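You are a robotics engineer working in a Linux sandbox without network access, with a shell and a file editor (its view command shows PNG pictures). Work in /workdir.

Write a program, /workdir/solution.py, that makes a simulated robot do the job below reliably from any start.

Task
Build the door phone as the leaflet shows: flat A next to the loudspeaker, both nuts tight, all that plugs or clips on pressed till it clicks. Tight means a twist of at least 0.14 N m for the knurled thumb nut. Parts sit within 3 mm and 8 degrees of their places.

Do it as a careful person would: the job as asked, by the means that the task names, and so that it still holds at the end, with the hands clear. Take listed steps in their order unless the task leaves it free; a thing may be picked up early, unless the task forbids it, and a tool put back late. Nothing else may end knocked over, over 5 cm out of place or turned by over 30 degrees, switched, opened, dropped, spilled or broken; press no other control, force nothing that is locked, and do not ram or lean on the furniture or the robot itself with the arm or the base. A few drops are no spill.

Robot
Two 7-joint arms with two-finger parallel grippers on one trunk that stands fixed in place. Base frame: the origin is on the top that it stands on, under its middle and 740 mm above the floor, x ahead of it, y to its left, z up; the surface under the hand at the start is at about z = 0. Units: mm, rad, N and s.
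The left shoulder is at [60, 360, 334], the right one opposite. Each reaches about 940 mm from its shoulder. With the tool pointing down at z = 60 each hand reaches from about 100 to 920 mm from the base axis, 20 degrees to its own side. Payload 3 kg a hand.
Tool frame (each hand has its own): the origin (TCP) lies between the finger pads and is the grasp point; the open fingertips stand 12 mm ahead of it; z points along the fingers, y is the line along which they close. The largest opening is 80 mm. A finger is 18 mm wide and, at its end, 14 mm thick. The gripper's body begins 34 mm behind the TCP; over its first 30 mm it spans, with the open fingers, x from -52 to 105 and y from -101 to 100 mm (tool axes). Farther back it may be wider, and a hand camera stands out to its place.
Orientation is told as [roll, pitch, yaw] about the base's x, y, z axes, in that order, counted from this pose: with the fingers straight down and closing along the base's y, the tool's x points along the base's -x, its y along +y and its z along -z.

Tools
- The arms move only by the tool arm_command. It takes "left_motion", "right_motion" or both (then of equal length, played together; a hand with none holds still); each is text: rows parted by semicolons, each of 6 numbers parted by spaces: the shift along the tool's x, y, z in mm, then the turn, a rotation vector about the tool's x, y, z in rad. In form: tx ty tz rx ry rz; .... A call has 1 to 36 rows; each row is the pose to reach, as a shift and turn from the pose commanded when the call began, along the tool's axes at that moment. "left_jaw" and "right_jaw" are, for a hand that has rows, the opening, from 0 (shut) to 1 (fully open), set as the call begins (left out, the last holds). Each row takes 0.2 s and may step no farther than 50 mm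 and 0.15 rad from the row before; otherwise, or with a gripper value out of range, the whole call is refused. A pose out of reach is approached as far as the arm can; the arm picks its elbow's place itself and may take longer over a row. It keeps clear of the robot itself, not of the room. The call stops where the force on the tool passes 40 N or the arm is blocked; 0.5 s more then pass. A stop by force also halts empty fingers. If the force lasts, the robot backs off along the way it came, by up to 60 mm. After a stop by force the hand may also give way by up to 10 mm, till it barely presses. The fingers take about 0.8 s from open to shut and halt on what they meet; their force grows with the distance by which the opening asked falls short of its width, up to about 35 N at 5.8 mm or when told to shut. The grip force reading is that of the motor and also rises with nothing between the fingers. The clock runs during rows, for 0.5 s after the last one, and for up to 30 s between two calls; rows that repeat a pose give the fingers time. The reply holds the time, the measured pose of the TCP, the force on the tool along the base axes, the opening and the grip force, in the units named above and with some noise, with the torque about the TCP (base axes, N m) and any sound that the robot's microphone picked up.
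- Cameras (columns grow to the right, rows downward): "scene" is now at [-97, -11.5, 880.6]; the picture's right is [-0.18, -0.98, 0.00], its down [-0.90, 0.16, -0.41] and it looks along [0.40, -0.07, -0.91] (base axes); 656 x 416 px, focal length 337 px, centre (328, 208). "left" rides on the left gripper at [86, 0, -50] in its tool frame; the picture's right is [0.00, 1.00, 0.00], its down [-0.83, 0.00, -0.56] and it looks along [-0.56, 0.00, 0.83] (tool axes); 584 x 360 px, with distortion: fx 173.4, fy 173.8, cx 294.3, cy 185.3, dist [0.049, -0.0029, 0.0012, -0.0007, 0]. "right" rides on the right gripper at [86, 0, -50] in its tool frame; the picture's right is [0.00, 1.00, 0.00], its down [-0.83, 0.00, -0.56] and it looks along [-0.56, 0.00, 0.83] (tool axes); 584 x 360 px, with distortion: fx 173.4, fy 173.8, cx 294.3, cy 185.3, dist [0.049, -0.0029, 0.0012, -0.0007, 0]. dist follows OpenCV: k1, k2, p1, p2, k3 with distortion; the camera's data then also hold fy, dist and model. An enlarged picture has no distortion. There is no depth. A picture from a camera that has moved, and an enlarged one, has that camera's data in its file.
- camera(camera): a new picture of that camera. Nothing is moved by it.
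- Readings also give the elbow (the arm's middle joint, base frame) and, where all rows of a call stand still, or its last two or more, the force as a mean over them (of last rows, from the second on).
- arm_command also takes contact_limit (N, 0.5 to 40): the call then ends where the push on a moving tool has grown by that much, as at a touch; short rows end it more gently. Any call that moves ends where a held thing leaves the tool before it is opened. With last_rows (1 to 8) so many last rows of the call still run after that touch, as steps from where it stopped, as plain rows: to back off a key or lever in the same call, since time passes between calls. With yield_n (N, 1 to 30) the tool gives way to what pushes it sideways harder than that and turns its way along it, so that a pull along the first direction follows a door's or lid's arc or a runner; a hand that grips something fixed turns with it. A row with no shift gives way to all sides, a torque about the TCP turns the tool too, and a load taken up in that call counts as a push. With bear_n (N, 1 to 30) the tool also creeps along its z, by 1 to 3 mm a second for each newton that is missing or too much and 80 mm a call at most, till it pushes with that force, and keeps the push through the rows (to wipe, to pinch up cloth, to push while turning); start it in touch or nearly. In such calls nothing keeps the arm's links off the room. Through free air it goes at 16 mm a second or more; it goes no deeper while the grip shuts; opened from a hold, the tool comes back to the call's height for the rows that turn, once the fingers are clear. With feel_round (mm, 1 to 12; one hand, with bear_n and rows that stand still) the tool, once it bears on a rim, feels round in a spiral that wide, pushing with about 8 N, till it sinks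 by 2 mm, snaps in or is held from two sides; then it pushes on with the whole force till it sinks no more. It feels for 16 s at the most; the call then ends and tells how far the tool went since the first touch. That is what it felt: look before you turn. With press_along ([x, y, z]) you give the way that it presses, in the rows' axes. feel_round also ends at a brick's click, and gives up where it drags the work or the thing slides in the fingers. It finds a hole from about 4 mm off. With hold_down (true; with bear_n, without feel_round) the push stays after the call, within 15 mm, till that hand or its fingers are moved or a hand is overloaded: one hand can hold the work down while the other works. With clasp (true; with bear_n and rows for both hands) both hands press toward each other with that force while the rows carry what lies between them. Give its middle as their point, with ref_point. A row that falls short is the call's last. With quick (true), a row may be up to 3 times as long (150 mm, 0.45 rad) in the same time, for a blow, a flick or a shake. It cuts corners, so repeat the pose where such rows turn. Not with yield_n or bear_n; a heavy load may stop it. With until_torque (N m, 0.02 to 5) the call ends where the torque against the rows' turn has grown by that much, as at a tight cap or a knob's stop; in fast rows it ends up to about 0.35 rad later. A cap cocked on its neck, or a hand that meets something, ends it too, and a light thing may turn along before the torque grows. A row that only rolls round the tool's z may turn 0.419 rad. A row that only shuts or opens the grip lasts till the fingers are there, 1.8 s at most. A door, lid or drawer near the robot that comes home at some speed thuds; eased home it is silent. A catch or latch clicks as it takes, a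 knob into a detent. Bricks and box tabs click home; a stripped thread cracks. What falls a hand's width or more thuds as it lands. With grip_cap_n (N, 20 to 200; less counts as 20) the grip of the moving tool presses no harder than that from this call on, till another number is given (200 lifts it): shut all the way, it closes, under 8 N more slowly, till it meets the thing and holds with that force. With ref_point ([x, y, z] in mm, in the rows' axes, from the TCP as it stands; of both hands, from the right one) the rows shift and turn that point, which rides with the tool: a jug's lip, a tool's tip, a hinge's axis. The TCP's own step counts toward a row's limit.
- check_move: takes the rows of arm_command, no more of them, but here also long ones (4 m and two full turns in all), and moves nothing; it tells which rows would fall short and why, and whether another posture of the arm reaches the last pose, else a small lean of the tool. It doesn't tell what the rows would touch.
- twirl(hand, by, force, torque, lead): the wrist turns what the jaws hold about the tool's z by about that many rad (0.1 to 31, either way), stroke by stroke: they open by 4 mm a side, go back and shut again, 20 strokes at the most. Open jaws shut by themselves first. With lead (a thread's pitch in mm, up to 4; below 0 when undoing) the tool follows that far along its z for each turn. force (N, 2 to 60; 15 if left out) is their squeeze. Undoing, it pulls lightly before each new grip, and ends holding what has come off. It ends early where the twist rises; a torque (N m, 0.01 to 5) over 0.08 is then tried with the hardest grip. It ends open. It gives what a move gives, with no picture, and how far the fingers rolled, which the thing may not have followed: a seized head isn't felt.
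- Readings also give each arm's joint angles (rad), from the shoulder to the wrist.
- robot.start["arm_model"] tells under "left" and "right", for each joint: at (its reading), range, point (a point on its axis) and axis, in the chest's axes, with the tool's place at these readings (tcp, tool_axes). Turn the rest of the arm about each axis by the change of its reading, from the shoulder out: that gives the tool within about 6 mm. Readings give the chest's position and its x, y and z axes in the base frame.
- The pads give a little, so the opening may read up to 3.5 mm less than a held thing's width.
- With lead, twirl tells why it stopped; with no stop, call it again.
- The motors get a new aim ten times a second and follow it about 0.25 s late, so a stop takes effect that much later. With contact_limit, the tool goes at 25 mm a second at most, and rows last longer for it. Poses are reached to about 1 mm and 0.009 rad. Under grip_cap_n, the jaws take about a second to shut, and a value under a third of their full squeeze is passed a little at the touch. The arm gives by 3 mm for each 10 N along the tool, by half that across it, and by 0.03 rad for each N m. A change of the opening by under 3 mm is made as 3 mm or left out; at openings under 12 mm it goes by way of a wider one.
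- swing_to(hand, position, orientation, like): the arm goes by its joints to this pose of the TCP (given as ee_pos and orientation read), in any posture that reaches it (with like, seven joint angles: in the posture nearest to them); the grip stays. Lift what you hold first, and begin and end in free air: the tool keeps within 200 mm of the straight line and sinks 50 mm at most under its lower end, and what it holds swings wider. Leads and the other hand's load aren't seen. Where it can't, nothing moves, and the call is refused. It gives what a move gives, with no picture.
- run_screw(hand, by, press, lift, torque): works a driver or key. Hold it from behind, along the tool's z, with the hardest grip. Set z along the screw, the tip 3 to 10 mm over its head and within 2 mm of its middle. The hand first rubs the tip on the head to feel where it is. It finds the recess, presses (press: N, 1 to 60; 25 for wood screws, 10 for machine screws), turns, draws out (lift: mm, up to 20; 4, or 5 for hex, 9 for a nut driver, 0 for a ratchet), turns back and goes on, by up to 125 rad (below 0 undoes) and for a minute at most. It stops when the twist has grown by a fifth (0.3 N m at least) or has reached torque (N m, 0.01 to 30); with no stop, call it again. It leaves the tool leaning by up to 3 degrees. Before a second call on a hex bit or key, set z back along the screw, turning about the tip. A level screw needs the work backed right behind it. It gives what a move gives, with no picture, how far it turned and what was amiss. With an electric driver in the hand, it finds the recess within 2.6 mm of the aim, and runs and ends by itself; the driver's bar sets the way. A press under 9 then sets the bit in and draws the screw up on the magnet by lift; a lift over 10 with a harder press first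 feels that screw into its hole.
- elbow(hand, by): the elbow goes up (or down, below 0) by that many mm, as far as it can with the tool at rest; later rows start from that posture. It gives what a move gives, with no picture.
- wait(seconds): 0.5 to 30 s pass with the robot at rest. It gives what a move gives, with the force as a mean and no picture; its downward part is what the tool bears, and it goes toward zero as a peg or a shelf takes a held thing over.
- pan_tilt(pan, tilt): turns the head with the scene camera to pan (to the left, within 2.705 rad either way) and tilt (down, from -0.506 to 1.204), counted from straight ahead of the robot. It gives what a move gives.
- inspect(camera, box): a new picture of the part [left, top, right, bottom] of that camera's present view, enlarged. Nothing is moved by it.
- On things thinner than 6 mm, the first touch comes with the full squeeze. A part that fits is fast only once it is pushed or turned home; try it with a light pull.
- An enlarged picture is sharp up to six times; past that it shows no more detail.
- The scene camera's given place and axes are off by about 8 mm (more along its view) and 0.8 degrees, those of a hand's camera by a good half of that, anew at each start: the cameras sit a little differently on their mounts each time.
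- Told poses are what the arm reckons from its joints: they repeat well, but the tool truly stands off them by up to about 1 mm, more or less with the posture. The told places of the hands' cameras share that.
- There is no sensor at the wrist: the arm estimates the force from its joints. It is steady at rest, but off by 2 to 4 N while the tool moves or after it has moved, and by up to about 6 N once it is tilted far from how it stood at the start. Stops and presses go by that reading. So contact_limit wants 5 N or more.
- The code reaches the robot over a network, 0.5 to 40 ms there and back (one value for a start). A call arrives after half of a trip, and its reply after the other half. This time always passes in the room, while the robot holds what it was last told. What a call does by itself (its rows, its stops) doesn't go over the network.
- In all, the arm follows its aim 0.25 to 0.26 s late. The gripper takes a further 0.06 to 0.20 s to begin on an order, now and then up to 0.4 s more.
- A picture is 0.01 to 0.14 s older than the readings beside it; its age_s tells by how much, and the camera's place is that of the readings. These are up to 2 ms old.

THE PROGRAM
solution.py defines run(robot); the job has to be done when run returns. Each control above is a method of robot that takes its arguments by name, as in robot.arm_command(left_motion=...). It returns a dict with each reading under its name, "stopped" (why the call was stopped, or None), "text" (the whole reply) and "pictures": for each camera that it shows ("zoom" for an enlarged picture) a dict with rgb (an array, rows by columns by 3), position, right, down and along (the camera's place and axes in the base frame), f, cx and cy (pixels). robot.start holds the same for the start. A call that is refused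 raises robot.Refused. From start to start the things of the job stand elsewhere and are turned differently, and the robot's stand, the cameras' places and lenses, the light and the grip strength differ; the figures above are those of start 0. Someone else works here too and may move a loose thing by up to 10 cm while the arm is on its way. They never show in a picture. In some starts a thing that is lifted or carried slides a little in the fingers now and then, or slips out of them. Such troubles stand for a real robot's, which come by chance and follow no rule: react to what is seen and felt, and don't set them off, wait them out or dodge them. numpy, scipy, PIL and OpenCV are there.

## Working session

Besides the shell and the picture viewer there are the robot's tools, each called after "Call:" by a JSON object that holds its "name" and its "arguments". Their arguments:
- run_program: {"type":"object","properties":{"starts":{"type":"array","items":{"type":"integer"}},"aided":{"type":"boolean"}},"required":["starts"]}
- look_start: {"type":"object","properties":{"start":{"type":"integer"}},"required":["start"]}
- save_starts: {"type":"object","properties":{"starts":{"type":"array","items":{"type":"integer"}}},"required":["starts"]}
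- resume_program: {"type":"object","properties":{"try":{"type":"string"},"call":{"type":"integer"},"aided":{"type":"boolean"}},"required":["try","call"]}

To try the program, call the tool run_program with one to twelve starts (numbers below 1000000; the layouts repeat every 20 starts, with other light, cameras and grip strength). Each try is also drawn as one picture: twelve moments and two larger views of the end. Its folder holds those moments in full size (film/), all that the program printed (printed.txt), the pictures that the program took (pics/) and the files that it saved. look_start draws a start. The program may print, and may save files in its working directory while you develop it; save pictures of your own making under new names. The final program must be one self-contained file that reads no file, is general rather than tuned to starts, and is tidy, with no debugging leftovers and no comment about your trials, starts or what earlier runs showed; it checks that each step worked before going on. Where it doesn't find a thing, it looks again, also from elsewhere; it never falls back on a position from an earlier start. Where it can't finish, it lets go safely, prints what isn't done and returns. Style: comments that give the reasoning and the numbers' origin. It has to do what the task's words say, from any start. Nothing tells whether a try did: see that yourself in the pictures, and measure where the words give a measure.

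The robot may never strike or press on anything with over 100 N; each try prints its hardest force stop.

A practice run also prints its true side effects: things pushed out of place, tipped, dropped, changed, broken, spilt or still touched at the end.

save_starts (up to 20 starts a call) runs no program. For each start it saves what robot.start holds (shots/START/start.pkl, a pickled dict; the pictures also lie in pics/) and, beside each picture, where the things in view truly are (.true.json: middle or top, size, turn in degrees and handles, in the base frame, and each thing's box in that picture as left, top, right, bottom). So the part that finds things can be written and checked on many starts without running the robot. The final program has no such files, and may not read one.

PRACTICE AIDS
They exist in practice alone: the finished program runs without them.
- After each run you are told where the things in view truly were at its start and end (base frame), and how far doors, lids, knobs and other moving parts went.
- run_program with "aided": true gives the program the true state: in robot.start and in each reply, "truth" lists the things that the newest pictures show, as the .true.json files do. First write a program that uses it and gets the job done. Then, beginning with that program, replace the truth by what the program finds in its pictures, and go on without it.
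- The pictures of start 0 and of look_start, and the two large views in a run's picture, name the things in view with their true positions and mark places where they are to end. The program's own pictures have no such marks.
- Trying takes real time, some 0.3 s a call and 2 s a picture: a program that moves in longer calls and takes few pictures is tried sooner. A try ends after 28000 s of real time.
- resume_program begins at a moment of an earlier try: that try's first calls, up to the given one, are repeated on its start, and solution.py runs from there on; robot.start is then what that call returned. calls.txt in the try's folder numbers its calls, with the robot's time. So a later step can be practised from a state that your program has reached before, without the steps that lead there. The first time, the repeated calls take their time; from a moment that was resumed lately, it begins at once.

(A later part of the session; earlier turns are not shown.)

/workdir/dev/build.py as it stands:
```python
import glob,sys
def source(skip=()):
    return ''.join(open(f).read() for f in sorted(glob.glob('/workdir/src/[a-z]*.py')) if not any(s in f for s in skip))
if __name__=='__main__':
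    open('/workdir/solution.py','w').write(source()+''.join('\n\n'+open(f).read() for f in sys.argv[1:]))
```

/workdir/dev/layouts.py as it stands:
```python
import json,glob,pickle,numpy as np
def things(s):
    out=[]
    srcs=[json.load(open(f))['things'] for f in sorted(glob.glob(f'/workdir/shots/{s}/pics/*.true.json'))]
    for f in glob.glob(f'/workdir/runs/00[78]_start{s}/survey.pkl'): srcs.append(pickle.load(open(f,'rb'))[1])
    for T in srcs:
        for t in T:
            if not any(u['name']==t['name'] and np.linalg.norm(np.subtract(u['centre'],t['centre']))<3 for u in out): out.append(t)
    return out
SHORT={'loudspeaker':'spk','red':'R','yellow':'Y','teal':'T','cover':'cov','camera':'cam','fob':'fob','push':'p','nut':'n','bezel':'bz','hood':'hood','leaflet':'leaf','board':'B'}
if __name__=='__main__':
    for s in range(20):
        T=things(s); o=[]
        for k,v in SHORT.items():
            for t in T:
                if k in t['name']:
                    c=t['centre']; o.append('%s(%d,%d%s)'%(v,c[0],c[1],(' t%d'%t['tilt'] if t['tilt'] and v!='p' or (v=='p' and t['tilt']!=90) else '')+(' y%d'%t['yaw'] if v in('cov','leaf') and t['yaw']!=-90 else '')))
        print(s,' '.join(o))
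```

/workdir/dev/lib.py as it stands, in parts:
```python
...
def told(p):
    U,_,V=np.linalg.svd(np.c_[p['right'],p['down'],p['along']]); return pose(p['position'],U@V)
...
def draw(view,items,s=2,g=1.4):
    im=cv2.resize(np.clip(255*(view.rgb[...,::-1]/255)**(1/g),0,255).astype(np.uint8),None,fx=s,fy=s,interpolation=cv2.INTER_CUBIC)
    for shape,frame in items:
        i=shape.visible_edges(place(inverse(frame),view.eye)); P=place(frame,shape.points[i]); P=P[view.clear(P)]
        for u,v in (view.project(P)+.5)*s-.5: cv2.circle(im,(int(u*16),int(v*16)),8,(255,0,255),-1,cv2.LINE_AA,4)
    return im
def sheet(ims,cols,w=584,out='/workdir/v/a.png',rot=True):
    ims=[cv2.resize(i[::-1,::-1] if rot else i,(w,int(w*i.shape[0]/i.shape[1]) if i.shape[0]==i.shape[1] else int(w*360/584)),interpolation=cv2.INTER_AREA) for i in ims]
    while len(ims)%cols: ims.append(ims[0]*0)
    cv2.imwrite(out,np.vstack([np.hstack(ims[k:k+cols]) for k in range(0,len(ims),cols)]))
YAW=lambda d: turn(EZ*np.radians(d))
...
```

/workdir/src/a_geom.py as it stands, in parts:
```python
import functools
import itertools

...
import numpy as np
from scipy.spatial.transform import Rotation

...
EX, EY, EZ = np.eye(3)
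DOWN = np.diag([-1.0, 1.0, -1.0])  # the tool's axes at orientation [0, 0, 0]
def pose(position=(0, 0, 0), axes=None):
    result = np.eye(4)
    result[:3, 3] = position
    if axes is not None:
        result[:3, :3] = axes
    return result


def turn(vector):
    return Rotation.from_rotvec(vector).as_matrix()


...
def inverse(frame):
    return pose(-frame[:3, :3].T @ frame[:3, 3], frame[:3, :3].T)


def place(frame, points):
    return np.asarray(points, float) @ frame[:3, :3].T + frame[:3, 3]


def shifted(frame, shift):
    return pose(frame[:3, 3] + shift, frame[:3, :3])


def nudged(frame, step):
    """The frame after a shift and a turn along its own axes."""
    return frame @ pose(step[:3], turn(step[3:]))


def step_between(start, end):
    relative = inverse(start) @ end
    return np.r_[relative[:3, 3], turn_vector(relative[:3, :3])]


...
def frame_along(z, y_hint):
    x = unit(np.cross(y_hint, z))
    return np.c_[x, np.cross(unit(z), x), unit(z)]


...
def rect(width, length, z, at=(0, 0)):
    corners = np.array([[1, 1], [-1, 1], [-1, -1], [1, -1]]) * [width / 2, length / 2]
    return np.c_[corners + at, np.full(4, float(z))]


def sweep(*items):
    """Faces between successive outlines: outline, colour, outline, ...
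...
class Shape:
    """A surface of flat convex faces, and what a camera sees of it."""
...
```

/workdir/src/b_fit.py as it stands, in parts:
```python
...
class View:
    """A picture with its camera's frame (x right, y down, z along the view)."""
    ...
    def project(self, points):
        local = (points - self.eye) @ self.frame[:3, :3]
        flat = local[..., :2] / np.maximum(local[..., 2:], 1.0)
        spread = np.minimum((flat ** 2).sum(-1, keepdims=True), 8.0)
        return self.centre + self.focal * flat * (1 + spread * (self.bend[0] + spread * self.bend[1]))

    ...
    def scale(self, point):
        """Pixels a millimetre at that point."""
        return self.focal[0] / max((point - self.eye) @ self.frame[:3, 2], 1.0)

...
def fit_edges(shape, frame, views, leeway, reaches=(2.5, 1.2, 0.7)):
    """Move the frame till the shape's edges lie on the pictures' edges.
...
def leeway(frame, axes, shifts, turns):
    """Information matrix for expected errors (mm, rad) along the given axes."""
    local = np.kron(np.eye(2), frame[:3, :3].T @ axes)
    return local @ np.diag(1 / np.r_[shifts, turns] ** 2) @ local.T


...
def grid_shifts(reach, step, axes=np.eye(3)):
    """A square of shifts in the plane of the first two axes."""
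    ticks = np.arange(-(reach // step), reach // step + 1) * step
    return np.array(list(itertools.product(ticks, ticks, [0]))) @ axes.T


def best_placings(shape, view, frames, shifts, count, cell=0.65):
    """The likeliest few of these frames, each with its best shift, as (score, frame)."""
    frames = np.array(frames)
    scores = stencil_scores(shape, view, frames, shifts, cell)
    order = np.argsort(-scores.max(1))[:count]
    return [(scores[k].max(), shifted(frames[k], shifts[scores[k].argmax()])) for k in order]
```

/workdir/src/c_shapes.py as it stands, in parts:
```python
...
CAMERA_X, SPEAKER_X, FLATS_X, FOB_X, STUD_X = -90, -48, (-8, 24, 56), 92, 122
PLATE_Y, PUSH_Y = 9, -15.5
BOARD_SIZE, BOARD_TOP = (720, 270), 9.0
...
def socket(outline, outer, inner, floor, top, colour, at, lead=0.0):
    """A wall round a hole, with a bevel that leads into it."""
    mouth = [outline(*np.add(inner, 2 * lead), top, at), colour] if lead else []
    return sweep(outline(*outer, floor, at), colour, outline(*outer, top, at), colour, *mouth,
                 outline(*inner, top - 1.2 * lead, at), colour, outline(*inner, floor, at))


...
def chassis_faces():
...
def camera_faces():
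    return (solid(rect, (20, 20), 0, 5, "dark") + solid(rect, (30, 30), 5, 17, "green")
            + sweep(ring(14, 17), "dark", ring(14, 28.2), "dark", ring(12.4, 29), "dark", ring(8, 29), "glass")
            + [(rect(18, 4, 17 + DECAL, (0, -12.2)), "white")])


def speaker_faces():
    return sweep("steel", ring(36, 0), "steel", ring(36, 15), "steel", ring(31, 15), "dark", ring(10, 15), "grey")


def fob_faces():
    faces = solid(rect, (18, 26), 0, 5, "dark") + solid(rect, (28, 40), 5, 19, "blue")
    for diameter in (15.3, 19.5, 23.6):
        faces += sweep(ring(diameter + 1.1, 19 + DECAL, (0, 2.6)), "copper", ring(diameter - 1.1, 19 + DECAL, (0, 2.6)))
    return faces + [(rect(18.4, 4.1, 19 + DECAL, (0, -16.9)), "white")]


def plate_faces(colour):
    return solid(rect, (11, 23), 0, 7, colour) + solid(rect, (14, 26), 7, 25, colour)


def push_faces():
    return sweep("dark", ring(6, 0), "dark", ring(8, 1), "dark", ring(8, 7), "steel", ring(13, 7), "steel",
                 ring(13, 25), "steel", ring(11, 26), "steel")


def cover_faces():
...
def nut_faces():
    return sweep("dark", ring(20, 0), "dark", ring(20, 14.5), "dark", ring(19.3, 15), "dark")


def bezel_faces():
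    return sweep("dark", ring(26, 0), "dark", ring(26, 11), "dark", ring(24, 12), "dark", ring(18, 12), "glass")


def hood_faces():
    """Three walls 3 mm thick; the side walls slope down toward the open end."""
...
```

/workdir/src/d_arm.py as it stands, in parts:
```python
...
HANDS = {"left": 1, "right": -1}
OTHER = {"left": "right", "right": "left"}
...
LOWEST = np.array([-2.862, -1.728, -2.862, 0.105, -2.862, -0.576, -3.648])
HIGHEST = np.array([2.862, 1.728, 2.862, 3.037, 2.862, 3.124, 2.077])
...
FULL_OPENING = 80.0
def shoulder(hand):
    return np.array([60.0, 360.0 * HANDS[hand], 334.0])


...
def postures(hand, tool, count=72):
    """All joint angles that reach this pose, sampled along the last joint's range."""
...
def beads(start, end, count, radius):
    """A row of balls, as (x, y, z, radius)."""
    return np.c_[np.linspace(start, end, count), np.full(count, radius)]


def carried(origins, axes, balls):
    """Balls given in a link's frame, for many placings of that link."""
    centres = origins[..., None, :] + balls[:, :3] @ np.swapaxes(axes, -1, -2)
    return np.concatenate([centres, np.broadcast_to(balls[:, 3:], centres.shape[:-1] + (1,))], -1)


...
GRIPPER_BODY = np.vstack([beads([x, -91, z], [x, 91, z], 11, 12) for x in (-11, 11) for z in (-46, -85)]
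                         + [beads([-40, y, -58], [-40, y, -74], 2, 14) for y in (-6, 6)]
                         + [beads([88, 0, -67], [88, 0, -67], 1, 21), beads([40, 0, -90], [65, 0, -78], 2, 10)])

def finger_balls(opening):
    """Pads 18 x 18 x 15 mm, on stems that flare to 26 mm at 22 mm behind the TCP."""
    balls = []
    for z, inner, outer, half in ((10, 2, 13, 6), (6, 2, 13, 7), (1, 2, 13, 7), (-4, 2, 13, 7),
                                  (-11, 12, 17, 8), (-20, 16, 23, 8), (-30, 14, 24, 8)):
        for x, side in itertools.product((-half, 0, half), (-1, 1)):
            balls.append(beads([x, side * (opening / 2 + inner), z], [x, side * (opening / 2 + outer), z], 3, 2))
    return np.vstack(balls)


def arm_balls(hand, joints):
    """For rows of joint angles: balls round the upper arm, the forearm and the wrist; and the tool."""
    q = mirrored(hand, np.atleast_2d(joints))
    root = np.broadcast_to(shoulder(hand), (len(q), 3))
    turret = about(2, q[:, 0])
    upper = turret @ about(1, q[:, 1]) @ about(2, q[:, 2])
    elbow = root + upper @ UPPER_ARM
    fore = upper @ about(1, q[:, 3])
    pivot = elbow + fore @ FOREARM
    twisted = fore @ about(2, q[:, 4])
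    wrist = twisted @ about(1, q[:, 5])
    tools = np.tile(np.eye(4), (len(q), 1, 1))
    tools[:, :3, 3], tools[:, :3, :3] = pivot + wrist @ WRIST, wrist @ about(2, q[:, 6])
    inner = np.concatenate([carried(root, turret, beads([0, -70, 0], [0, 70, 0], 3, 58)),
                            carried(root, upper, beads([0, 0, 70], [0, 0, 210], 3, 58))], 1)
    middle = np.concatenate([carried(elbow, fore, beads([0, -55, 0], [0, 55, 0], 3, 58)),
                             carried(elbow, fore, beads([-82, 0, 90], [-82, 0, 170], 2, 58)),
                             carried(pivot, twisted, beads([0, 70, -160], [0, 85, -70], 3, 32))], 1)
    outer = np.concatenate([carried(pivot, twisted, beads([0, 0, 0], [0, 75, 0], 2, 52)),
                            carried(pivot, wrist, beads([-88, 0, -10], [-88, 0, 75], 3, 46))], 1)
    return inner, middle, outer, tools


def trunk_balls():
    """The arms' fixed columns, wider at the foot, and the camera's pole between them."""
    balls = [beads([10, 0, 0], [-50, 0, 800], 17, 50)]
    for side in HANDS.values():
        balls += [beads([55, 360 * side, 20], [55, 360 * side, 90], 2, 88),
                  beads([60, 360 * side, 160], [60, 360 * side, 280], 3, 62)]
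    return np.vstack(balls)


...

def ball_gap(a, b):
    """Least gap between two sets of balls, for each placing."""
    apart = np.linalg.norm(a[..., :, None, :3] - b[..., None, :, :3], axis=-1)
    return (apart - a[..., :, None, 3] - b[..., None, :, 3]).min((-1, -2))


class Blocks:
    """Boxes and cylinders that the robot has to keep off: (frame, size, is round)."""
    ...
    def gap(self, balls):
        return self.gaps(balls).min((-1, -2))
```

```bash
cd /workdir && git init -q . 2>/dev/null; printf 'runs/\nshots/\npics/\nv/\nstart0/\n__pycache__/\n*.pkl\n' > .gitignore; mv src/d_arm.py src/e_arm.py
python3 - <<'E'
s=open('/workdir/src/c_shapes.py').read()
s+='''

# The board's nests for the parts, as (outer size, hole, place), and the chassis' cradle; in the chassis' frame.
NESTS = ([((30, 38), (19, 27), (-315, -20)), ((32, 32), (21, 21), (-250, -20))]
         + [((20, 20), (8.5, 8.5), (x, 25)) for x in (190, 245, 300)]
         + [((23, 35), (12, 24), (x, -35)) for x in (190, 245, 300)])
NEST_HEIGHT, CRADLE, BOARD_MIDDLE = 8, (300, 80), (0, 50)


def nest_faces():
    faces = socket(rect, CRADLE, (286, 68), 0, 4, "dark", (0, 0))
    for outer, hole, at in NESTS:
        faces += socket(rect, outer, hole, 0, NEST_HEIGHT, "dark", at)
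    return faces


# The leaflet is a sheet that leans back; its frame lies under the middle of its lower edge.
LEAFLET_WIDTH, LEAFLET_LENGTH, LEAFLET_SLOPE = 420, 322, 0.96
LEAFLET_SHEET = pose(axes=turn(EX * LEAFLET_SLOPE))


def leaflet_faces():
    return [(place(LEAFLET_SHEET, rect(LEAFLET_WIDTH, LEAFLET_LENGTH, 0, (0, LEAFLET_LENGTH / 2))), "white")]
'''
open('/workdir/src/c_shapes.py','w').write(s)

s=open('/workdir/src/e_arm.py').read()
old=s[s.index("def trunk_balls"):s.index("def ball_gap")]
s=s.replace(old,'''# The camera's pole, and the arms' fixed columns, which are wider at the foot.
TRUNK = np.vstack([beads([0, 0, 0], [0, 0, 700], 15, 45)]
                  + [beads([55, 360 * side, 20], [55, 360 * side, 90], 2, 88) for side in HANDS.values()]
                  + [beads([60, 360 * side, 160], [60, 360 * side, 280], 3, 62) for side in HANDS.values()])


''')
old=s[s.index("def finger_balls"):s.index("def arm_balls")]
s=s.replace(old,'''# A finger from its tip back to the body, as (z, inner face, outer face, half width); y counts from the pad.
FINGER = ((12, 0, 14, 9), (6, 0, 15, 9), (0, 0, 15, 9), (-6, 0, 15, 9), (-12, 9, 19, 10), (-22, 14, 26, 10),
          (-34, 12, 26, 10))
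FINGER_POINTS = np.array([[x * half, y, z, 0] for z, inner, outer, half in FINGER
                          for x in np.linspace(-1, 1, 5) for y in np.linspace(inner, outer, 4)])


def finger_balls(opening):
    one = FINGER_POINTS + [0, opening / 2, 0, 0]
    return np.vstack([one, one * [1, -1, 1, 1]])


def finger_shape(opening):
    faces = []
    for side in (-1, 1):
        items = ["dark"]
        for z, inner, outer, half in FINGER[::-1]:
            items += [rect(2 * half, outer - inner, z, (0, side * (opening + inner + outer) / 2)), "dark"]
        faces += sweep(*items)
    return Shape(faces, spacing=50)


def placed_balls(frame, balls):
    return carried(frame[..., :3, 3], frame[..., :3, :3], balls)


''')
s+='''

def shortfall(value, wanted):
    """0 from the wanted value on, 1 at nothing."""
    return np.maximum(0, 1 - value / wanted) ** 2


def body_gaps(hand, joints):
    """For rows of joint angles: the arm's balls, its tools, and how far it keeps off the robot itself."""
    inner, middle, outer, tools = arm_balls(hand, joints)
    gripper = placed_balls(tools, np.vstack([GRIPPER_BODY, beads([0, -50, 0], [0, 50, 0], 2, 15)]))
    # The controller stops at about 10 mm by these balls, but at up to 50 mm between wrist and shoulder.
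    gaps = np.min([ball_gap(outer, inner) - 35, ball_gap(gripper, inner) - 10,
                   ball_gap(np.concatenate([outer, gripper], 1), TRUNK) - 10], 0)
    return np.concatenate([inner, middle, outer, gripper], 1), tools, gaps


def best_posture(hand, tool, room, other_arm, near=None):
    """The most relaxed posture for this pose, as (cost, joints); the cost is infinite if there is none."""
    joints = postures(hand, tool)
    # The controller gets stuck with the upper arm or forearm rolled over, and in a fully folded arm.
    joints = joints[(np.abs(joints[:, [2, 4]]) < 1.9).all(1) & (joints[:, 3] < 2.93)]
    margins = np.minimum(joints - LOWEST, HIGHEST - joints)
    costs = (3 * shortfall(margins, 0.35).sum(1) + 0.3 * joints[:, 2] ** 2 + 0.15 * joints[:, 4] ** 2
             + 6 * np.maximum(joints[:, 3] - 2.45, 0) ** 2 + 3 * shortfall(joints[:, 3], 1.1))
    ranks = costs if near is None else costs + 0.3 * ((joints - near) ** 2).sum(1)
    order = np.argsort(ranks)[:6]
    if not len(order):
        return np.inf, None
    balls, _, gaps = body_gaps(hand, joints[order])
    links = balls[:, :-len(GRIPPER_BODY) - 2]
    gaps = np.min([gaps, room.gap(links) - 10, ball_gap(balls, other_arm) - 10], 0)
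    crowding = np.where(gaps > 0, 2 * shortfall(gaps, 40), np.inf)
    best = np.argmin(ranks[order] + crowding)
    return costs[order[best]] + crowding[best], joints[order[best]]
'''
open('/workdir/src/e_arm.py','w').write(s)
E
cat > src/d_parts.py <<'E'


# ---------------------------------------------------------------------------
# The parts: their bulk, where they can be gripped, and where they belong
# ---------------------------------------------------------------------------


def block(size, low, high, at=(0, 0)):
    """A box, or with one size a cylinder, as (frame, size, is round)."""
    return pose([*at, (low + high) / 2]), (size[0], size[-1], high - low), len(size) == 1


def placed_blocks(frame, blocks):
    return [(frame @ own, size, is_round) for own, size, is_round in blocks]


@dataclass(eq=False)
class Kind:
    """One kind of part.

    grips: (block, axis) for each pair of faces that the jaws can take.
    rests: the part's directions that point up when it lies still on a level top.
    seats: where its foot ends up, in the chassis' frame.
    entry: how far it goes in from the first possible touch.
    symmetry: how often it looks the same in a full turn; 0 if it is round.
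    """

    name: str
    shape: Shape
    blocks: list
    grips: list
    rests: list
    seats: list
    entry: float
    symmetry: int = 1
    clicks: bool = False
    paint: str = "dark"


def round_kind(name, faces, diameter, height, seats, entry, rests=(EZ, -EZ), shank=0, **more):
    whole = block((diameter,), 0, height)
    return Kind(name, Shape(faces, 0.7), [whole], [(block((diameter,), shank, height), 1), (whole, 2)],
                rests, seats, entry, symmetry=0, **more)


def plate_kind(letter, colour, x):
    body, whole = block((14, 26), 7, 25), block((14, 26), 0, 25)
    return Kind(f"name plate {letter}", Shape(plate_faces(colour), 0.7), [whole],
                [(body, 1), (body, 0), (block((11, 23), 0, 25), 2)], (EZ, EX, EY, -EZ), [(x, PLATE_Y, 11)], 7,
                symmetry=2, paint=colour)


CAMERA_BODY, LENS, FOB_BODY = block((30, 30), 5, 17), block((14,), 17, 29), block((28, 40), 5, 19)
HOOD_WALLS = [block((3, 65), 0, 52, (-31, 0))] + [
    block((length, 3), 0, height, (length / 2 - 32.5, y)) for y in (-31, 31) for length, height in ((45, 52), (65, 42))]

CAMERA = Kind("camera module", Shape(camera_faces(), 0.7), [block((30, 30), 0, 17), LENS],
              [(CAMERA_BODY, 1), (CAMERA_BODY, 0), (LENS, 1)], (EZ,), [(CAMERA_X, 0, 11)], 5, clicks=True)
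SPEAKER = round_kind("loudspeaker", speaker_faces(), 36, 15, [(SPEAKER_X, 0, 10)], 5)
FOB = Kind("fob reader", Shape(fob_faces(), 0.7), [block((28, 40), 0, 19)],
           [(FOB_BODY, 1), (FOB_BODY, 0), (block((18, 26), 0, 19), 2)], (EZ, -EZ, EX, -EX), [(FOB_X, 0, 11)], 5,
           clicks=True, paint="blue")
PLATES = [plate_kind(*plate) for plate in zip("ABC", ("red", "yellow", "teal"), FLATS_X)]
PUSH = round_kind("bell push", push_faces(), 13, 26, [(x, PUSH_Y, 11) for x in FLATS_X], 7, rests=(EX, -EZ), shank=7)
# The cover is taken at its middle, as the pads can't keep it level from elsewhere.
COVER = Kind("cover", Shape(cover_faces()), [block((276, 58), 0, 30)], [(block((14, 58), 0, 30), 1)], (EZ,),
             [(0, 0, 4)], 20)
NUT = round_kind("thumb nut", nut_faces(), 20, 15, [(x, 0, 34) for x in (-STUD_X, STUD_X)], 8, rests=(EZ, EX))
BEZEL = round_kind("lens bezel", bezel_faces(), 26, 12, [(CAMERA_X, 0, 34)], 6, clicks=True)
# The hood is stiff only near its closed end.
HOOD = Kind("rain hood", Shape(hood_faces()), HOOD_WALLS,
            [(block((26, 65), 0, 52, (-18, 0)), 1), (block((3, 20), 0, 52, (-31, 0)), 0)], (EZ, EX, EY, -EY),
            [(-109, 0, 4)], 30, clicks=True)

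# In the order of the leaflet's steps.
KINDS = [CAMERA, SPEAKER, FOB, *PLATES, PUSH, COVER, NUT, BEZEL, HOOD]

CHASSIS, NEST_SHAPE, LEAFLET = Shape(chassis_faces()), Shape(nest_faces(), 2), Shape(leaflet_faces(), 4)
# Board, nests and chassis in the chassis' frame; then the heap of cloth and the post beyond the board's TOP end.
BENCH = ([block(BOARD_SIZE, -BOARD_TOP, 0, BOARD_MIDDLE), block(CRADLE, 0, 5), block((270, 52), 0, 10),
          block((27, 27), 0, 16, (CAMERA_X, 0)), block((43.4,), 0, 15, (SPEAKER_X, 0)),
          block((25, 33), 0, 16, (FOB_X, 0))]
         + [block(outer, 0, NEST_HEIGHT, at) for outer, _, at in NESTS]
         + [block((16, 46), 0, 18, (x, 0)) for x in FLATS_X]
         + [block((size,), 0, top, (x, 0)) for x in (-STUD_X, STUD_X) for size, top in ((9, 31), (5, 42))]
         + [block((230,), -BOARD_TOP, 70, (-489, 121)), block((170,), 0, 135, (-489, 121)),
            block((140,), 0, 900, (-710, 210))])
TABLE = block((4000, 4000), -100, 0)
LEAFLET_BLOCKS = placed_blocks(LEAFLET_SHEET, [block((LEAFLET_WIDTH, LEAFLET_LENGTH), -150, 0, (0, LEAFLET_LENGTH / 2))])


@dataclass(eq=False)
class Part:
    """A part and where it was last seen; hold is the tool's pose in its frame while a hand has it."""

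    kind: Kind
    frame: np.ndarray
    score: float = 0.0
    views: list = field(default_factory=list)
    hand: str = None
    hold: np.ndarray = None
    width: float = 0.0

    @property
    def middle(self):
        return place(self.frame, self.kind.shape.middle)


class Scene:
    """Where everything is believed to be."""

    def __init__(self):
        self.chassis = self.leaflet = None
        self.loose = []  # parts that lie about
        self.seated = []  # (kind, seat) of the parts that are built in

    def seat_frame(self, seat):
        return self.chassis @ pose(seat)

    def items(self, without=None):
        """(kind, frame) of all parts that aren't in a hand."""
        return ([(kind, self.seat_frame(seat)) for kind, seat in self.seated]
                + [(part.kind, part.frame) for part in self.loose if part is not without])

    def blocks(self, without=None):
        blocks = [TABLE]
        if self.chassis is not None:
            blocks += placed_blocks(self.chassis, BENCH)
        if self.leaflet is not None:
            blocks += placed_blocks(self.leaflet, LEAFLET_BLOCKS)
        for kind, frame in self.items(without):
            blocks += placed_blocks(frame, kind.blocks)
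        return blocks

    def level(self, point):
        """Height of the board or the table at that place."""
        local = place(inverse(self.chassis), point)[:2] - BOARD_MIDDLE
        return BOARD_TOP * (np.abs(local) < np.divide(BOARD_SIZE, 2)).all()
E
sed -i 's/^import itertools$/import itertools\nfrom dataclasses import dataclass, field/; s/^from scipy.spatial.transform import Rotation/from scipy.optimize import least_squares\nfrom scipy.spatial.transform import Rotation/' src/a_geom.py
cat > src/f_rig.py <<'E'


# ---------------------------------------------------------------------------
# Moving the robot and taking its pictures
# ---------------------------------------------------------------------------

SWING_HEIGHT = 150.0  # a swing may sink by 50 mm, and the tallest part is 61 mm high
FAST, SLOW = 45.0, 3.0  # mm a row; a touch at the slow pace stays far under 100 N
TOUCH = 7.0  # N; the force reading wanders by up to 4 N while the arm moves
PARKED = {hand: pose([380, 360 * side, 450], DOWN) for hand, side in HANDS.items()}


class Trouble(Exception):
    """A step didn't go as planned."""


def told_frame(picture):
    axes = np.c_[picture["right"], picture["down"], picture["along"]]
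    return pose(picture["position"], Rotation.from_matrix(axes).as_matrix())


def backed_off(tool, distance):
    return shifted(tool, -distance * tool[:3, 2])


def raised(tool, height):
    """The tool drawn back along its fingers to at least that height."""
    return backed_off(tool, max(height - tool[2, 3], 0) / max(-tool[2, 2], 0.6))


class Rig:
    """The robot, with what it last read and what its hands hold."""

    def __init__(self, robot, scene):
        self.robot, self.scene, self.reading = robot, scene, robot.start
        self.held = None
        self.clicks = 0
        self.lenses = {name: robot.start["pictures"][name] for name in ("scene", *HANDS)}
        self.told_mounts = {hand: inverse(self.tool(hand)) @ told_frame(self.lenses[hand]) for hand in HANDS}
        self.corrections = {hand: np.eye(4) for hand in HANDS}  # of the cameras' mounts, in the tool's frame

    def call(self, name, **arguments):
        try:
            reply = getattr(self.robot, name)(**arguments)
        except self.robot.Refused as refusal:
            raise Trouble(f"{name} was refused: {refusal}") from refusal
        if "left_ee_pos" in reply:
            self.reading = reply
        self.clicks += "snap" in reply["text"]
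        return reply

    def tool(self, hand):
        axes = Rotation.from_euler("xyz", self.reading[hand + "_orientation"]).as_matrix() @ DOWN
        return pose(self.reading[hand + "_ee_pos"], axes)

    def joints(self, hand):
        return np.array(self.reading[hand + "_joint angles"])

    def opening(self, hand):
        return self.reading[hand + "_gripper_width"]

    def force(self, hand):
        return np.array(self.reading[hand + "_wrist_force"])

    def check_hold(self):
        part = self.held
        if part and self.opening(part.hand) < part.width - min(3, part.width / 2):
            self.held = None
            raise Trouble(f"the {part.kind.name} slipped out of the fingers")

    def rows(self, hand, steps, opening=None, **options):
        if opening is not None:
            options[hand + "_jaw"] = float(np.clip(opening / FULL_OPENING, 0, 1))
        options[hand + "_motion"] = ";".join(" ".join(f"{x:.4f}" for x in step) for step in steps)
        reply = self.call("arm_command", **options)
        self.check_hold()
        return reply

    def grip(self, hand, opening):
        """Set the jaws and wait for them."""
        self.rows(hand, np.zeros((3, 6)), opening)

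    def slide(self, hand, target, pace=FAST, **options):
        """Go straight toward a pose; tells whether a force stopped the hand on its way."""
        for _ in range(4):
            way = step_between(self.tool(hand), target)
            count = int(max(np.linalg.norm(way[:3]) / pace, np.linalg.norm(way[3:]) / 0.14)) + 1
            reply = self.rows(hand, [way * (k + 1) / count for k in range(min(count, 36))], **options)
            if reply["stopped"] or count <= 36:
                break
        return bool(reply["stopped"])

    def move(self, hand, target, pace=FAST, **options):
        """Go straight to a pose through free air."""
        stopped = self.slide(hand, target, pace, **options)
        miss = step_between(self.tool(hand), target)
        if stopped or np.linalg.norm(miss[:3]) > 5 or np.linalg.norm(miss[3:]) > 0.05:
            raise Trouble(f"the {hand} hand didn't get to {target[:3, 3].round()}")

    def feel(self, hand, target, limit=TOUCH):
        """Go slowly toward a pose; tells whether the hand touched something."""
        return self.slide(hand, target, SLOW, contact_limit=limit)

    def posture(self, hand, tool, room, near=None, other=None):
        """(cost, joints) for a pose, with the other arm parked unless its joints are given."""
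        other_arm = parked_balls(OTHER[hand]) if other is None else body_gaps(OTHER[hand], other)[0][0]
        return best_posture(hand, tool, room, other_arm, near)

    def load_balls(self, hand):
        """The fingers and what they hold, in the tool's frame."""
        balls = beads([0, -55, 0], [0, 55, 0], 5, 14)
        if self.held and self.held.hand == hand:
            points = place(inverse(self.held.hold), self.held.kind.shape.points[::20])
            balls = np.vstack([balls, np.c_[points, np.zeros(len(points))]])
        return balls

    def swing_is_clear(self, hand, start, end, room):
        balls, tools, _ = body_gaps(hand, np.linspace(start, end, 14))
        gaps = room.gap(np.concatenate([balls, placed_balls(tools, self.load_balls(hand))], 1))
        return gaps.min() > min(30, gaps[0] - 3, gaps[-1] - 3)

    def swing(self, hand, tool, joints):
        angles = Rotation.from_matrix(tool[:3, :3] @ DOWN).as_euler("xyz")
        reply = self.call("swing_to", hand=hand, position=tool[:3, 3].tolist(), orientation=angles.tolist(),
                          like=joints.tolist())
        self.check_hold()
        if reply["stopped"]:
            raise Trouble(f"the {hand} arm was stopped in a swing")

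    def travel(self, hand, target, other=None):
        """Up, over by a swing of the joints, and down to a pose in free air."""
        if other is None:
            self.park(OTHER[hand])
        self.swing_over(hand, target, other)

    def swing_over(self, hand, target, other):
        # Parts that weren't seen yet may stand anywhere on the table.
        room = Blocks(self.scene.blocks() + [block((4000, 4000), 0, 40)])
        if self.tool(hand)[2, 3] < SWING_HEIGHT - 5:
            self.slide(hand, raised(self.tool(hand), SWING_HEIGHT))
        for route in self.routes(hand, target):
            stops = [self.joints(hand)]
            for tool in route:
                cost, joints = self.posture(hand, tool, room, stops[-1], other)
                if cost == np.inf or not self.swing_is_clear(hand, stops[-1], joints, room):
                    break
                stops.append(joints)
            else:
                try:
                    for tool, joints in zip(route, stops[1:]):
                        self.swing(hand, tool, joints)
                except Trouble as trouble:
                    if isinstance(trouble.__cause__, self.robot.Refused):
                        continue
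                    raise
                if route[-1][2, 3] > target[2, 3] + 1:
                    self.move(hand, target)
                return
        raise Trouble(f"the {hand} arm finds no way to {target[:3, 3].round()}")

    def routes(self, hand, target):
        """Ever longer ways to a pose: direct, higher up, and round by the front of the shoulder."""
        here, end = self.tool(hand), raised(target, SWING_HEIGHT)
        yield [end]
        for height in (230, 340):
            yield [raised(here, height), end]
            yield [raised(target, height), end]
            yield [raised(here, height), raised(target, height), end]
        for height in (250, 400):
            yield [pose([440, 200 * HANDS[hand], height], DOWN), end]
            yield [raised(here, height), pose([440, 200 * HANDS[hand], height], DOWN), raised(target, height), end]

    def park(self, hand):
        if np.linalg.norm(self.tool(hand)[:3, 3] - PARKED[hand][:3, 3]) > 10:
            self.swing_over(hand, PARKED[hand], self.joints(OTHER[hand]))

    def camera_mount(self, hand):
        return self.corrections[hand] @ self.told_mounts[hand]

    def view(self, camera, point, half):
        """An enlarged picture that reaches so many mm above and below that point."""
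        lens = self.lenses[camera]
        whole = View(lens, self.tool(camera) @ self.camera_mount(camera) if camera in HANDS else told_frame(lens))
        # Enlarging past six times shows no more.
        zoom = np.clip(whole.size[1] / (2 * half * whole.scale(point)), 1, 6)
        size = whole.size / zoom
        corner = np.clip(whole.project(point) - size / 2, 0, whole.size - size)
        box = np.round(np.r_[corner, corner + size]).astype(int).tolist()
        picture = self.call("inspect", camera=camera, box=box)["pictures"]["zoom"]
        if camera not in HANDS:
            return View(picture, told_frame(picture))
        tool = self.tool(camera)
        view = View(picture, tool @ self.corrections[camera] @ inverse(tool) @ told_frame(picture))
        view.screens = [(finger_shape(self.opening(hand)), self.tool(hand)) for hand in HANDS
                        if np.linalg.norm(self.tool(hand)[:3, 3] - tool[:3, 3]) < 150]
        return view


@functools.lru_cache(maxsize=None)
def parked_balls(hand):
    joints = best_posture(hand, PARKED[hand], Blocks([TABLE]), TRUNK)[1]
    return body_gaps(hand, joints)[0][0]
E
cat > dev/t_scene.py <<'E'
from lib import *
from layouts import things
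ims=[]
for s in range(0,20,2):
    p=pickle.load(open(f'/workdir/shots/{s}/start.pkl','rb'))['pictures']['scene']; T=things(s)
    B=[t for t in T if 'board' in t['name']][0]['centre']; L=[t for t in T if 'leaflet' in t['name']][0]
    v=View(p,told(p)); C=pose([B[0]-50,B[1],9],YAW(-90)); Lf=pose([L['centre'][0]-96.5,L['centre'][1],0],YAW(L['yaw']))
    print(s,p['position'],p['along'],p['f'])
    if s<8: ims.append(draw(v,[(LEAFLET,Lf),(NEST_SHAPE,C)],3,1.2)[:750,400:1600])
sheet(ims,2,800,rot=False)
E
cd dev && python3 t_scene.py
```

```text
0 [-97.  -11.5 880.6] [ 0.4  -0.07 -0.91] 336.9
2 [-96.2 -17.2 882.3] [ 0.42 -0.11 -0.9 ] 283.9
4 [-92.5 -16.5 885.3] [ 0.46 -0.11 -0.88] 300.6
6 [-92.8   2.1 883.3] [ 0.45  0.01 -0.89] 320.0
8 [-93.3  -8.2 883.3] [ 0.44 -0.05 -0.89] 320.8
10 [-95.4  -9.9 881.7] [ 0.42 -0.06 -0.9 ] 252.5
12 [-92.1  -1.  883.9] [ 0.46 -0.01 -0.89] 303.6
14 [-94.7  -8.1 882.1] [ 0.43 -0.05 -0.9 ] 281.5
16 [-93.6 -10.9 883.4] [ 0.44 -0.07 -0.89] 289.9
18 [-88.9   8.5 887.2] [ 0.49  0.06 -0.87] 274.1
```

View /workdir/v/a.png

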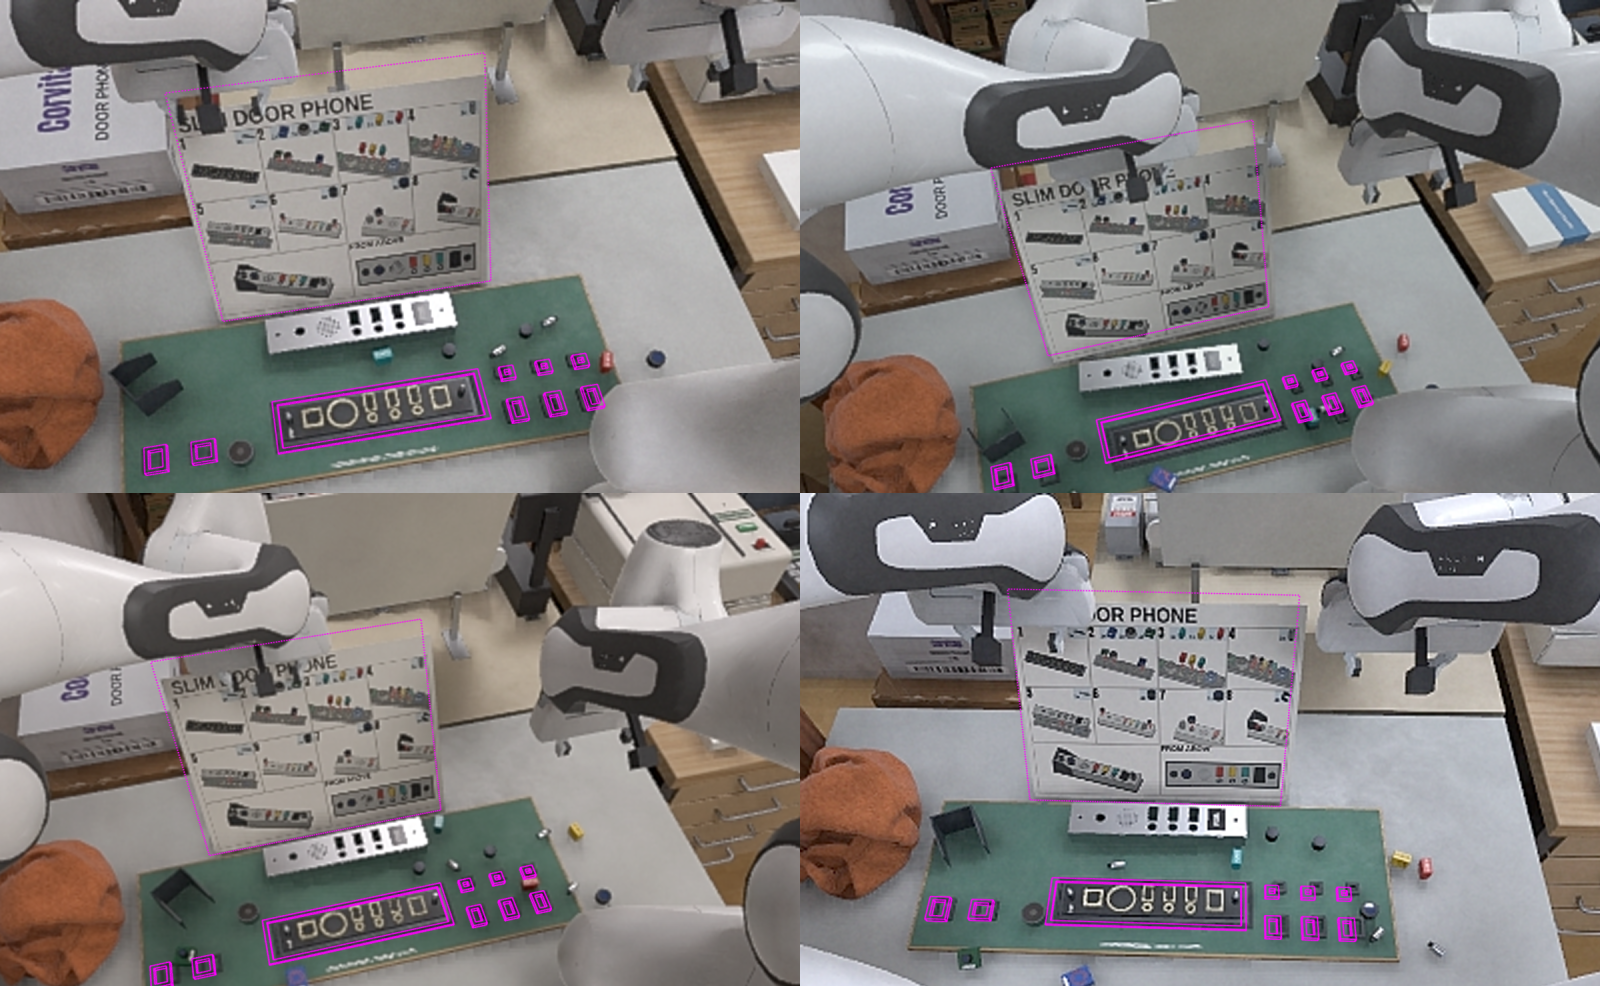

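```bash
cd /workdir && sed -i 's/LEAFLET_SLOPE = 420, 322, 0.96/LEAFLET_SLOPE = 420, 297, 1.1/' src/c_shapes.py && cat > src/g_setup.py <<'E'


# ---------------------------------------------------------------------------
# Finding the chassis and calibrating the hands' cameras on it
# ---------------------------------------------------------------------------


def yawed(frame, angle):
    return pose(frame[:3, 3], turn(EZ * angle) @ frame[:3, :3])


def track(shape, frame, view, reach, height=0.5):
    """Find a level thing again within so many mm to the side and in height: (frame, score, information)."""
    lifts = np.arange(-(height // 2.5), height // 2.5 + 1) * 2.5
    turns = np.arange(-(reach // 3), reach // 3 + 1) * 0.007
    frames = [shifted(yawed(frame, angle), lift * EZ) for angle in turns for lift in lifts]
    slack = leeway(frame, np.eye(3), [3, 3, height], [0.003 * height, 0.003 * height, 0.02])
    fits = [fit_edges(shape, start, [view], slack, (2.5, 1.2, 0.7))
            for _, start in best_placings(shape, view, frames, grid_shifts(reach, 0.8), 3)]
    return max(fits, key=lambda fit: fit[1])


def find_chassis(rig):
    """The chassis as the scene camera sees it, good to about 15 mm."""
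    facing_robot = pose(axes=turn(-EZ * np.pi / 2))
    for pan in (None, 0.0, 0.4, -0.4):
        if pan is not None:
            rig.call("pan_tilt", pan=pan, tilt=1.1)
            rig.lenses["scene"] = rig.call("camera", camera="scene")["pictures"]["scene"]
        view = rig.view("scene", np.array([380.0, 0, 0]), 300)
        found = []
        for x, y in itertools.product(np.arange(200, 481, 70), np.arange(-210, 211, 70)):
            frames = [shifted(yawed(facing_robot, angle), [x, y, BOARD_TOP]) for angle in np.arange(-0.3, 0.31, 0.03)]
            found += best_placings(CHASSIS, view, frames, grid_shifts(36, 2), 1, cell=1.0)
        score, frame = max(found, key=lambda item: item[0])
        print("chassis", score, frame[:3, 3], sorted(round(float(f[0]), 2) for f in found)[-5:])
        if score > 0.4:
            return frame, view
    raise Trouble("the chassis isn't in sight")


def aimed(rig, hand, point, distance, axes, angle):
    """The tool's pose that puts the point so far from its camera, at that angle to the fingers."""
    sight = np.array([-np.sin(angle), 0, np.cos(angle)])
    return pose(point - axes @ (rig.camera_mount(hand)[:3, 3] + distance * sight), axes)


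def solve_mounts(rig, sightings):
    """Camera mounts and the chassis' place that best explain all sightings."""
    first = rig.scene.chassis
    first = pose([*first[:2, 3], BOARD_TOP], frame_along(EZ, first[:3, 1]))

    def unpacked(x):
        mounts = {hand: nudged(rig.told_mounts[hand], step) @ inverse(rig.told_mounts[hand])
                  for hand, step in zip(HANDS, (x[:6], x[6:12]))}
        return mounts, nudged(first, x[12:])

    # A mount is off by about 4 mm and 0.5 degrees; the chassis lies level on the board.
    spread = np.r_[np.tile([4, 4, 4, 0.008, 0.008, 0.008], 2), 30, 30, 0.3, 0.001, 0.001, 0.1]

    def misfit(x):
        corrections, chassis = unpacked(x)
        return np.concatenate([x / spread] + [weight @ step_between(seen, inverse(tool @ corrections[hand]) @ chassis)
                                              for hand, tool, seen, weight in sightings])

    solution = least_squares(misfit, np.zeros(18), x_scale=spread, loss="soft_l1", f_scale=2)
    rig.corrections, rig.scene.chassis = unpacked(solution.x)
    return solution


def calibrate(rig, hand, sightings):
    """Look at both ends of the chassis, from far and near and from three sides."""
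    scene, good = rig.scene, 0
    room = Blocks(scene.blocks())
    # (distance, angle of sight, turn of the hand, end of the chassis)
    looks = ((300, 0.45, 0, 0), (190, 0.6, 1, 1), (190, 0.6, 0, -1), (280, 0.45, -1, 1), (190, 0.6, -1, -1))
    for distance, angle, side, end in looks:
        options = []
        for along, lean, extra in itertools.product((70, 30, -20), (0, 0.25), (0, 0.35, -0.35)):
            point = place(scene.chassis, [along * end, 0, 16])
            yaw = side * HANDS[hand] * np.pi / 2 + extra
            tool = aimed(rig, hand, point, distance, turn(EZ * yaw) @ turn(EY * lean) @ DOWN, angle)
            cost = rig.posture(hand, tool, room)[0] + (70 - along) / 50 + lean + abs(extra)
            options.append((cost, point, tool))
        cost, point, tool = min(options, key=lambda option: option[0])
        if cost == np.inf:
            continue
        rig.travel(hand, tool)
        view = rig.view(hand, point, 0.3 * distance)
        frame, score, information = track(CHASSIS, scene.chassis, view, 12 if good else 36, 3 if good else 8)
        print("cal", hand, round(score, 2), step_between(scene.chassis, frame).round(3))
        if score > 0.45:
            # The arm itself stands off its told pose by about 0.4 mm and 0.002 rad.
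            doubt = np.linalg.inv(information + 1e-3 * np.eye(6)) + np.diag([0.4] * 3 + [0.002] * 3) ** 2
            tool = rig.tool(hand)
            sightings.append((hand, tool, inverse(tool @ rig.corrections[hand]) @ frame,
                              np.linalg.cholesky(np.linalg.inv(doubt)).T))
            solution = solve_mounts(rig, sightings)
            good += 1
    print("mount", solution.cost, solution.x.round(3), scene.chassis[:3, 3])
    if good < 3:
        raise Trouble(f"the {hand} camera couldn't be calibrated on the chassis")


def survey_views(rig, hand, offset=(0, 0)):
    """Four pictures from above that cover this hand's half of the board and the table round it."""
    middle = place(rig.scene.chassis, [-235 * HANDS[hand], 23, -BOARD_TOP])
    axes = turn(EY * 0.35) @ DOWN
    rig.travel(hand, pose(middle + [*offset, 400] - axes @ rig.camera_mount(hand)[:3, 3], axes))
    return [rig.view(hand, middle + [dx, dy, 0], 108) for dx in (-85, 85) for dy in (-95, 95)]
E
cat > dev/rec.py <<'E'
import pickle
VIEWS=[]; TRUTH={}
_view=Rig.view; _call=Rig.call
def _v(self,camera,point,half):
    v=_view(self,camera,point,half)
    VIEWS.append(dict(camera=camera,point=point,half=half,picture=self.last_picture,frame=v.frame,truth=self.last_truth,reading={k:x for k,x in self.reading.items() if k not in('pictures','text','truth')},corr=dict(self.corrections),tag=getattr(self,'tag','')))
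    return v
def _c(self,name,**a):
    r=_call(self,name,**a)
    if name=='inspect': self.last_picture=r['pictures']['zoom']; self.last_truth=r.get('truth')
    return r
Rig.view=_v; Rig.call=_c
np.set_printoptions(precision=3,suppress=True,linewidth=170)
E
cat > dev/x_data.py <<'E'
def run(robot):
    scene=Scene(); rig=Rig(robot,scene)
    try:
        for h in HANDS: rig.park(h)
        rig.tag='scene'; scene.chassis,view=find_chassis(rig)
        rig.view('scene',place(scene.chassis,[0,260,130]),190)
        scene.leaflet=scene.chassis@pose([0,196,-9]); S=[]
        for h in HANDS:
            rig.tag='cal'; calibrate(rig,h,S)
            rig.tag='survey'; survey_views(rig,h)
            rig.tag='leaflet'; rig.view(h,place(scene.chassis,[0,260,130]),260)
    finally:
        pickle.dump(dict(views=VIEWS,chassis=scene.chassis,corr=rig.corrections),open('data.pkl','wb'))
    print(rig.reading['time_s'])
E
python3 dev/build.py dev/rec.py dev/x_data.py; cd dev; python3 - <<'E'
from lib import *
t=time.time(); print(best_posture('left',PARKED['left'],Blocks([TABLE]),TRUNK),time.time()-t)
t=time.time(); print(best_posture('right',pose([300,-70,40],turn(EZ*1.57)@DOWN),Blocks([TABLE]+BENCH[:12]),parked_balls('left')),time.time()-t)
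E
```

```text
(np.float64(inf), array([-0.04, -0.76,  0.03,  2.45,  0.02,  1.46, -0.02])) 0.0017066001892089844
(np.float64(0.5730666872278996), array([ 0.2 ,  0.32,  0.5 ,  2.71, -0.81,  0.21, -0.1 ])) 0.003816843032836914
```

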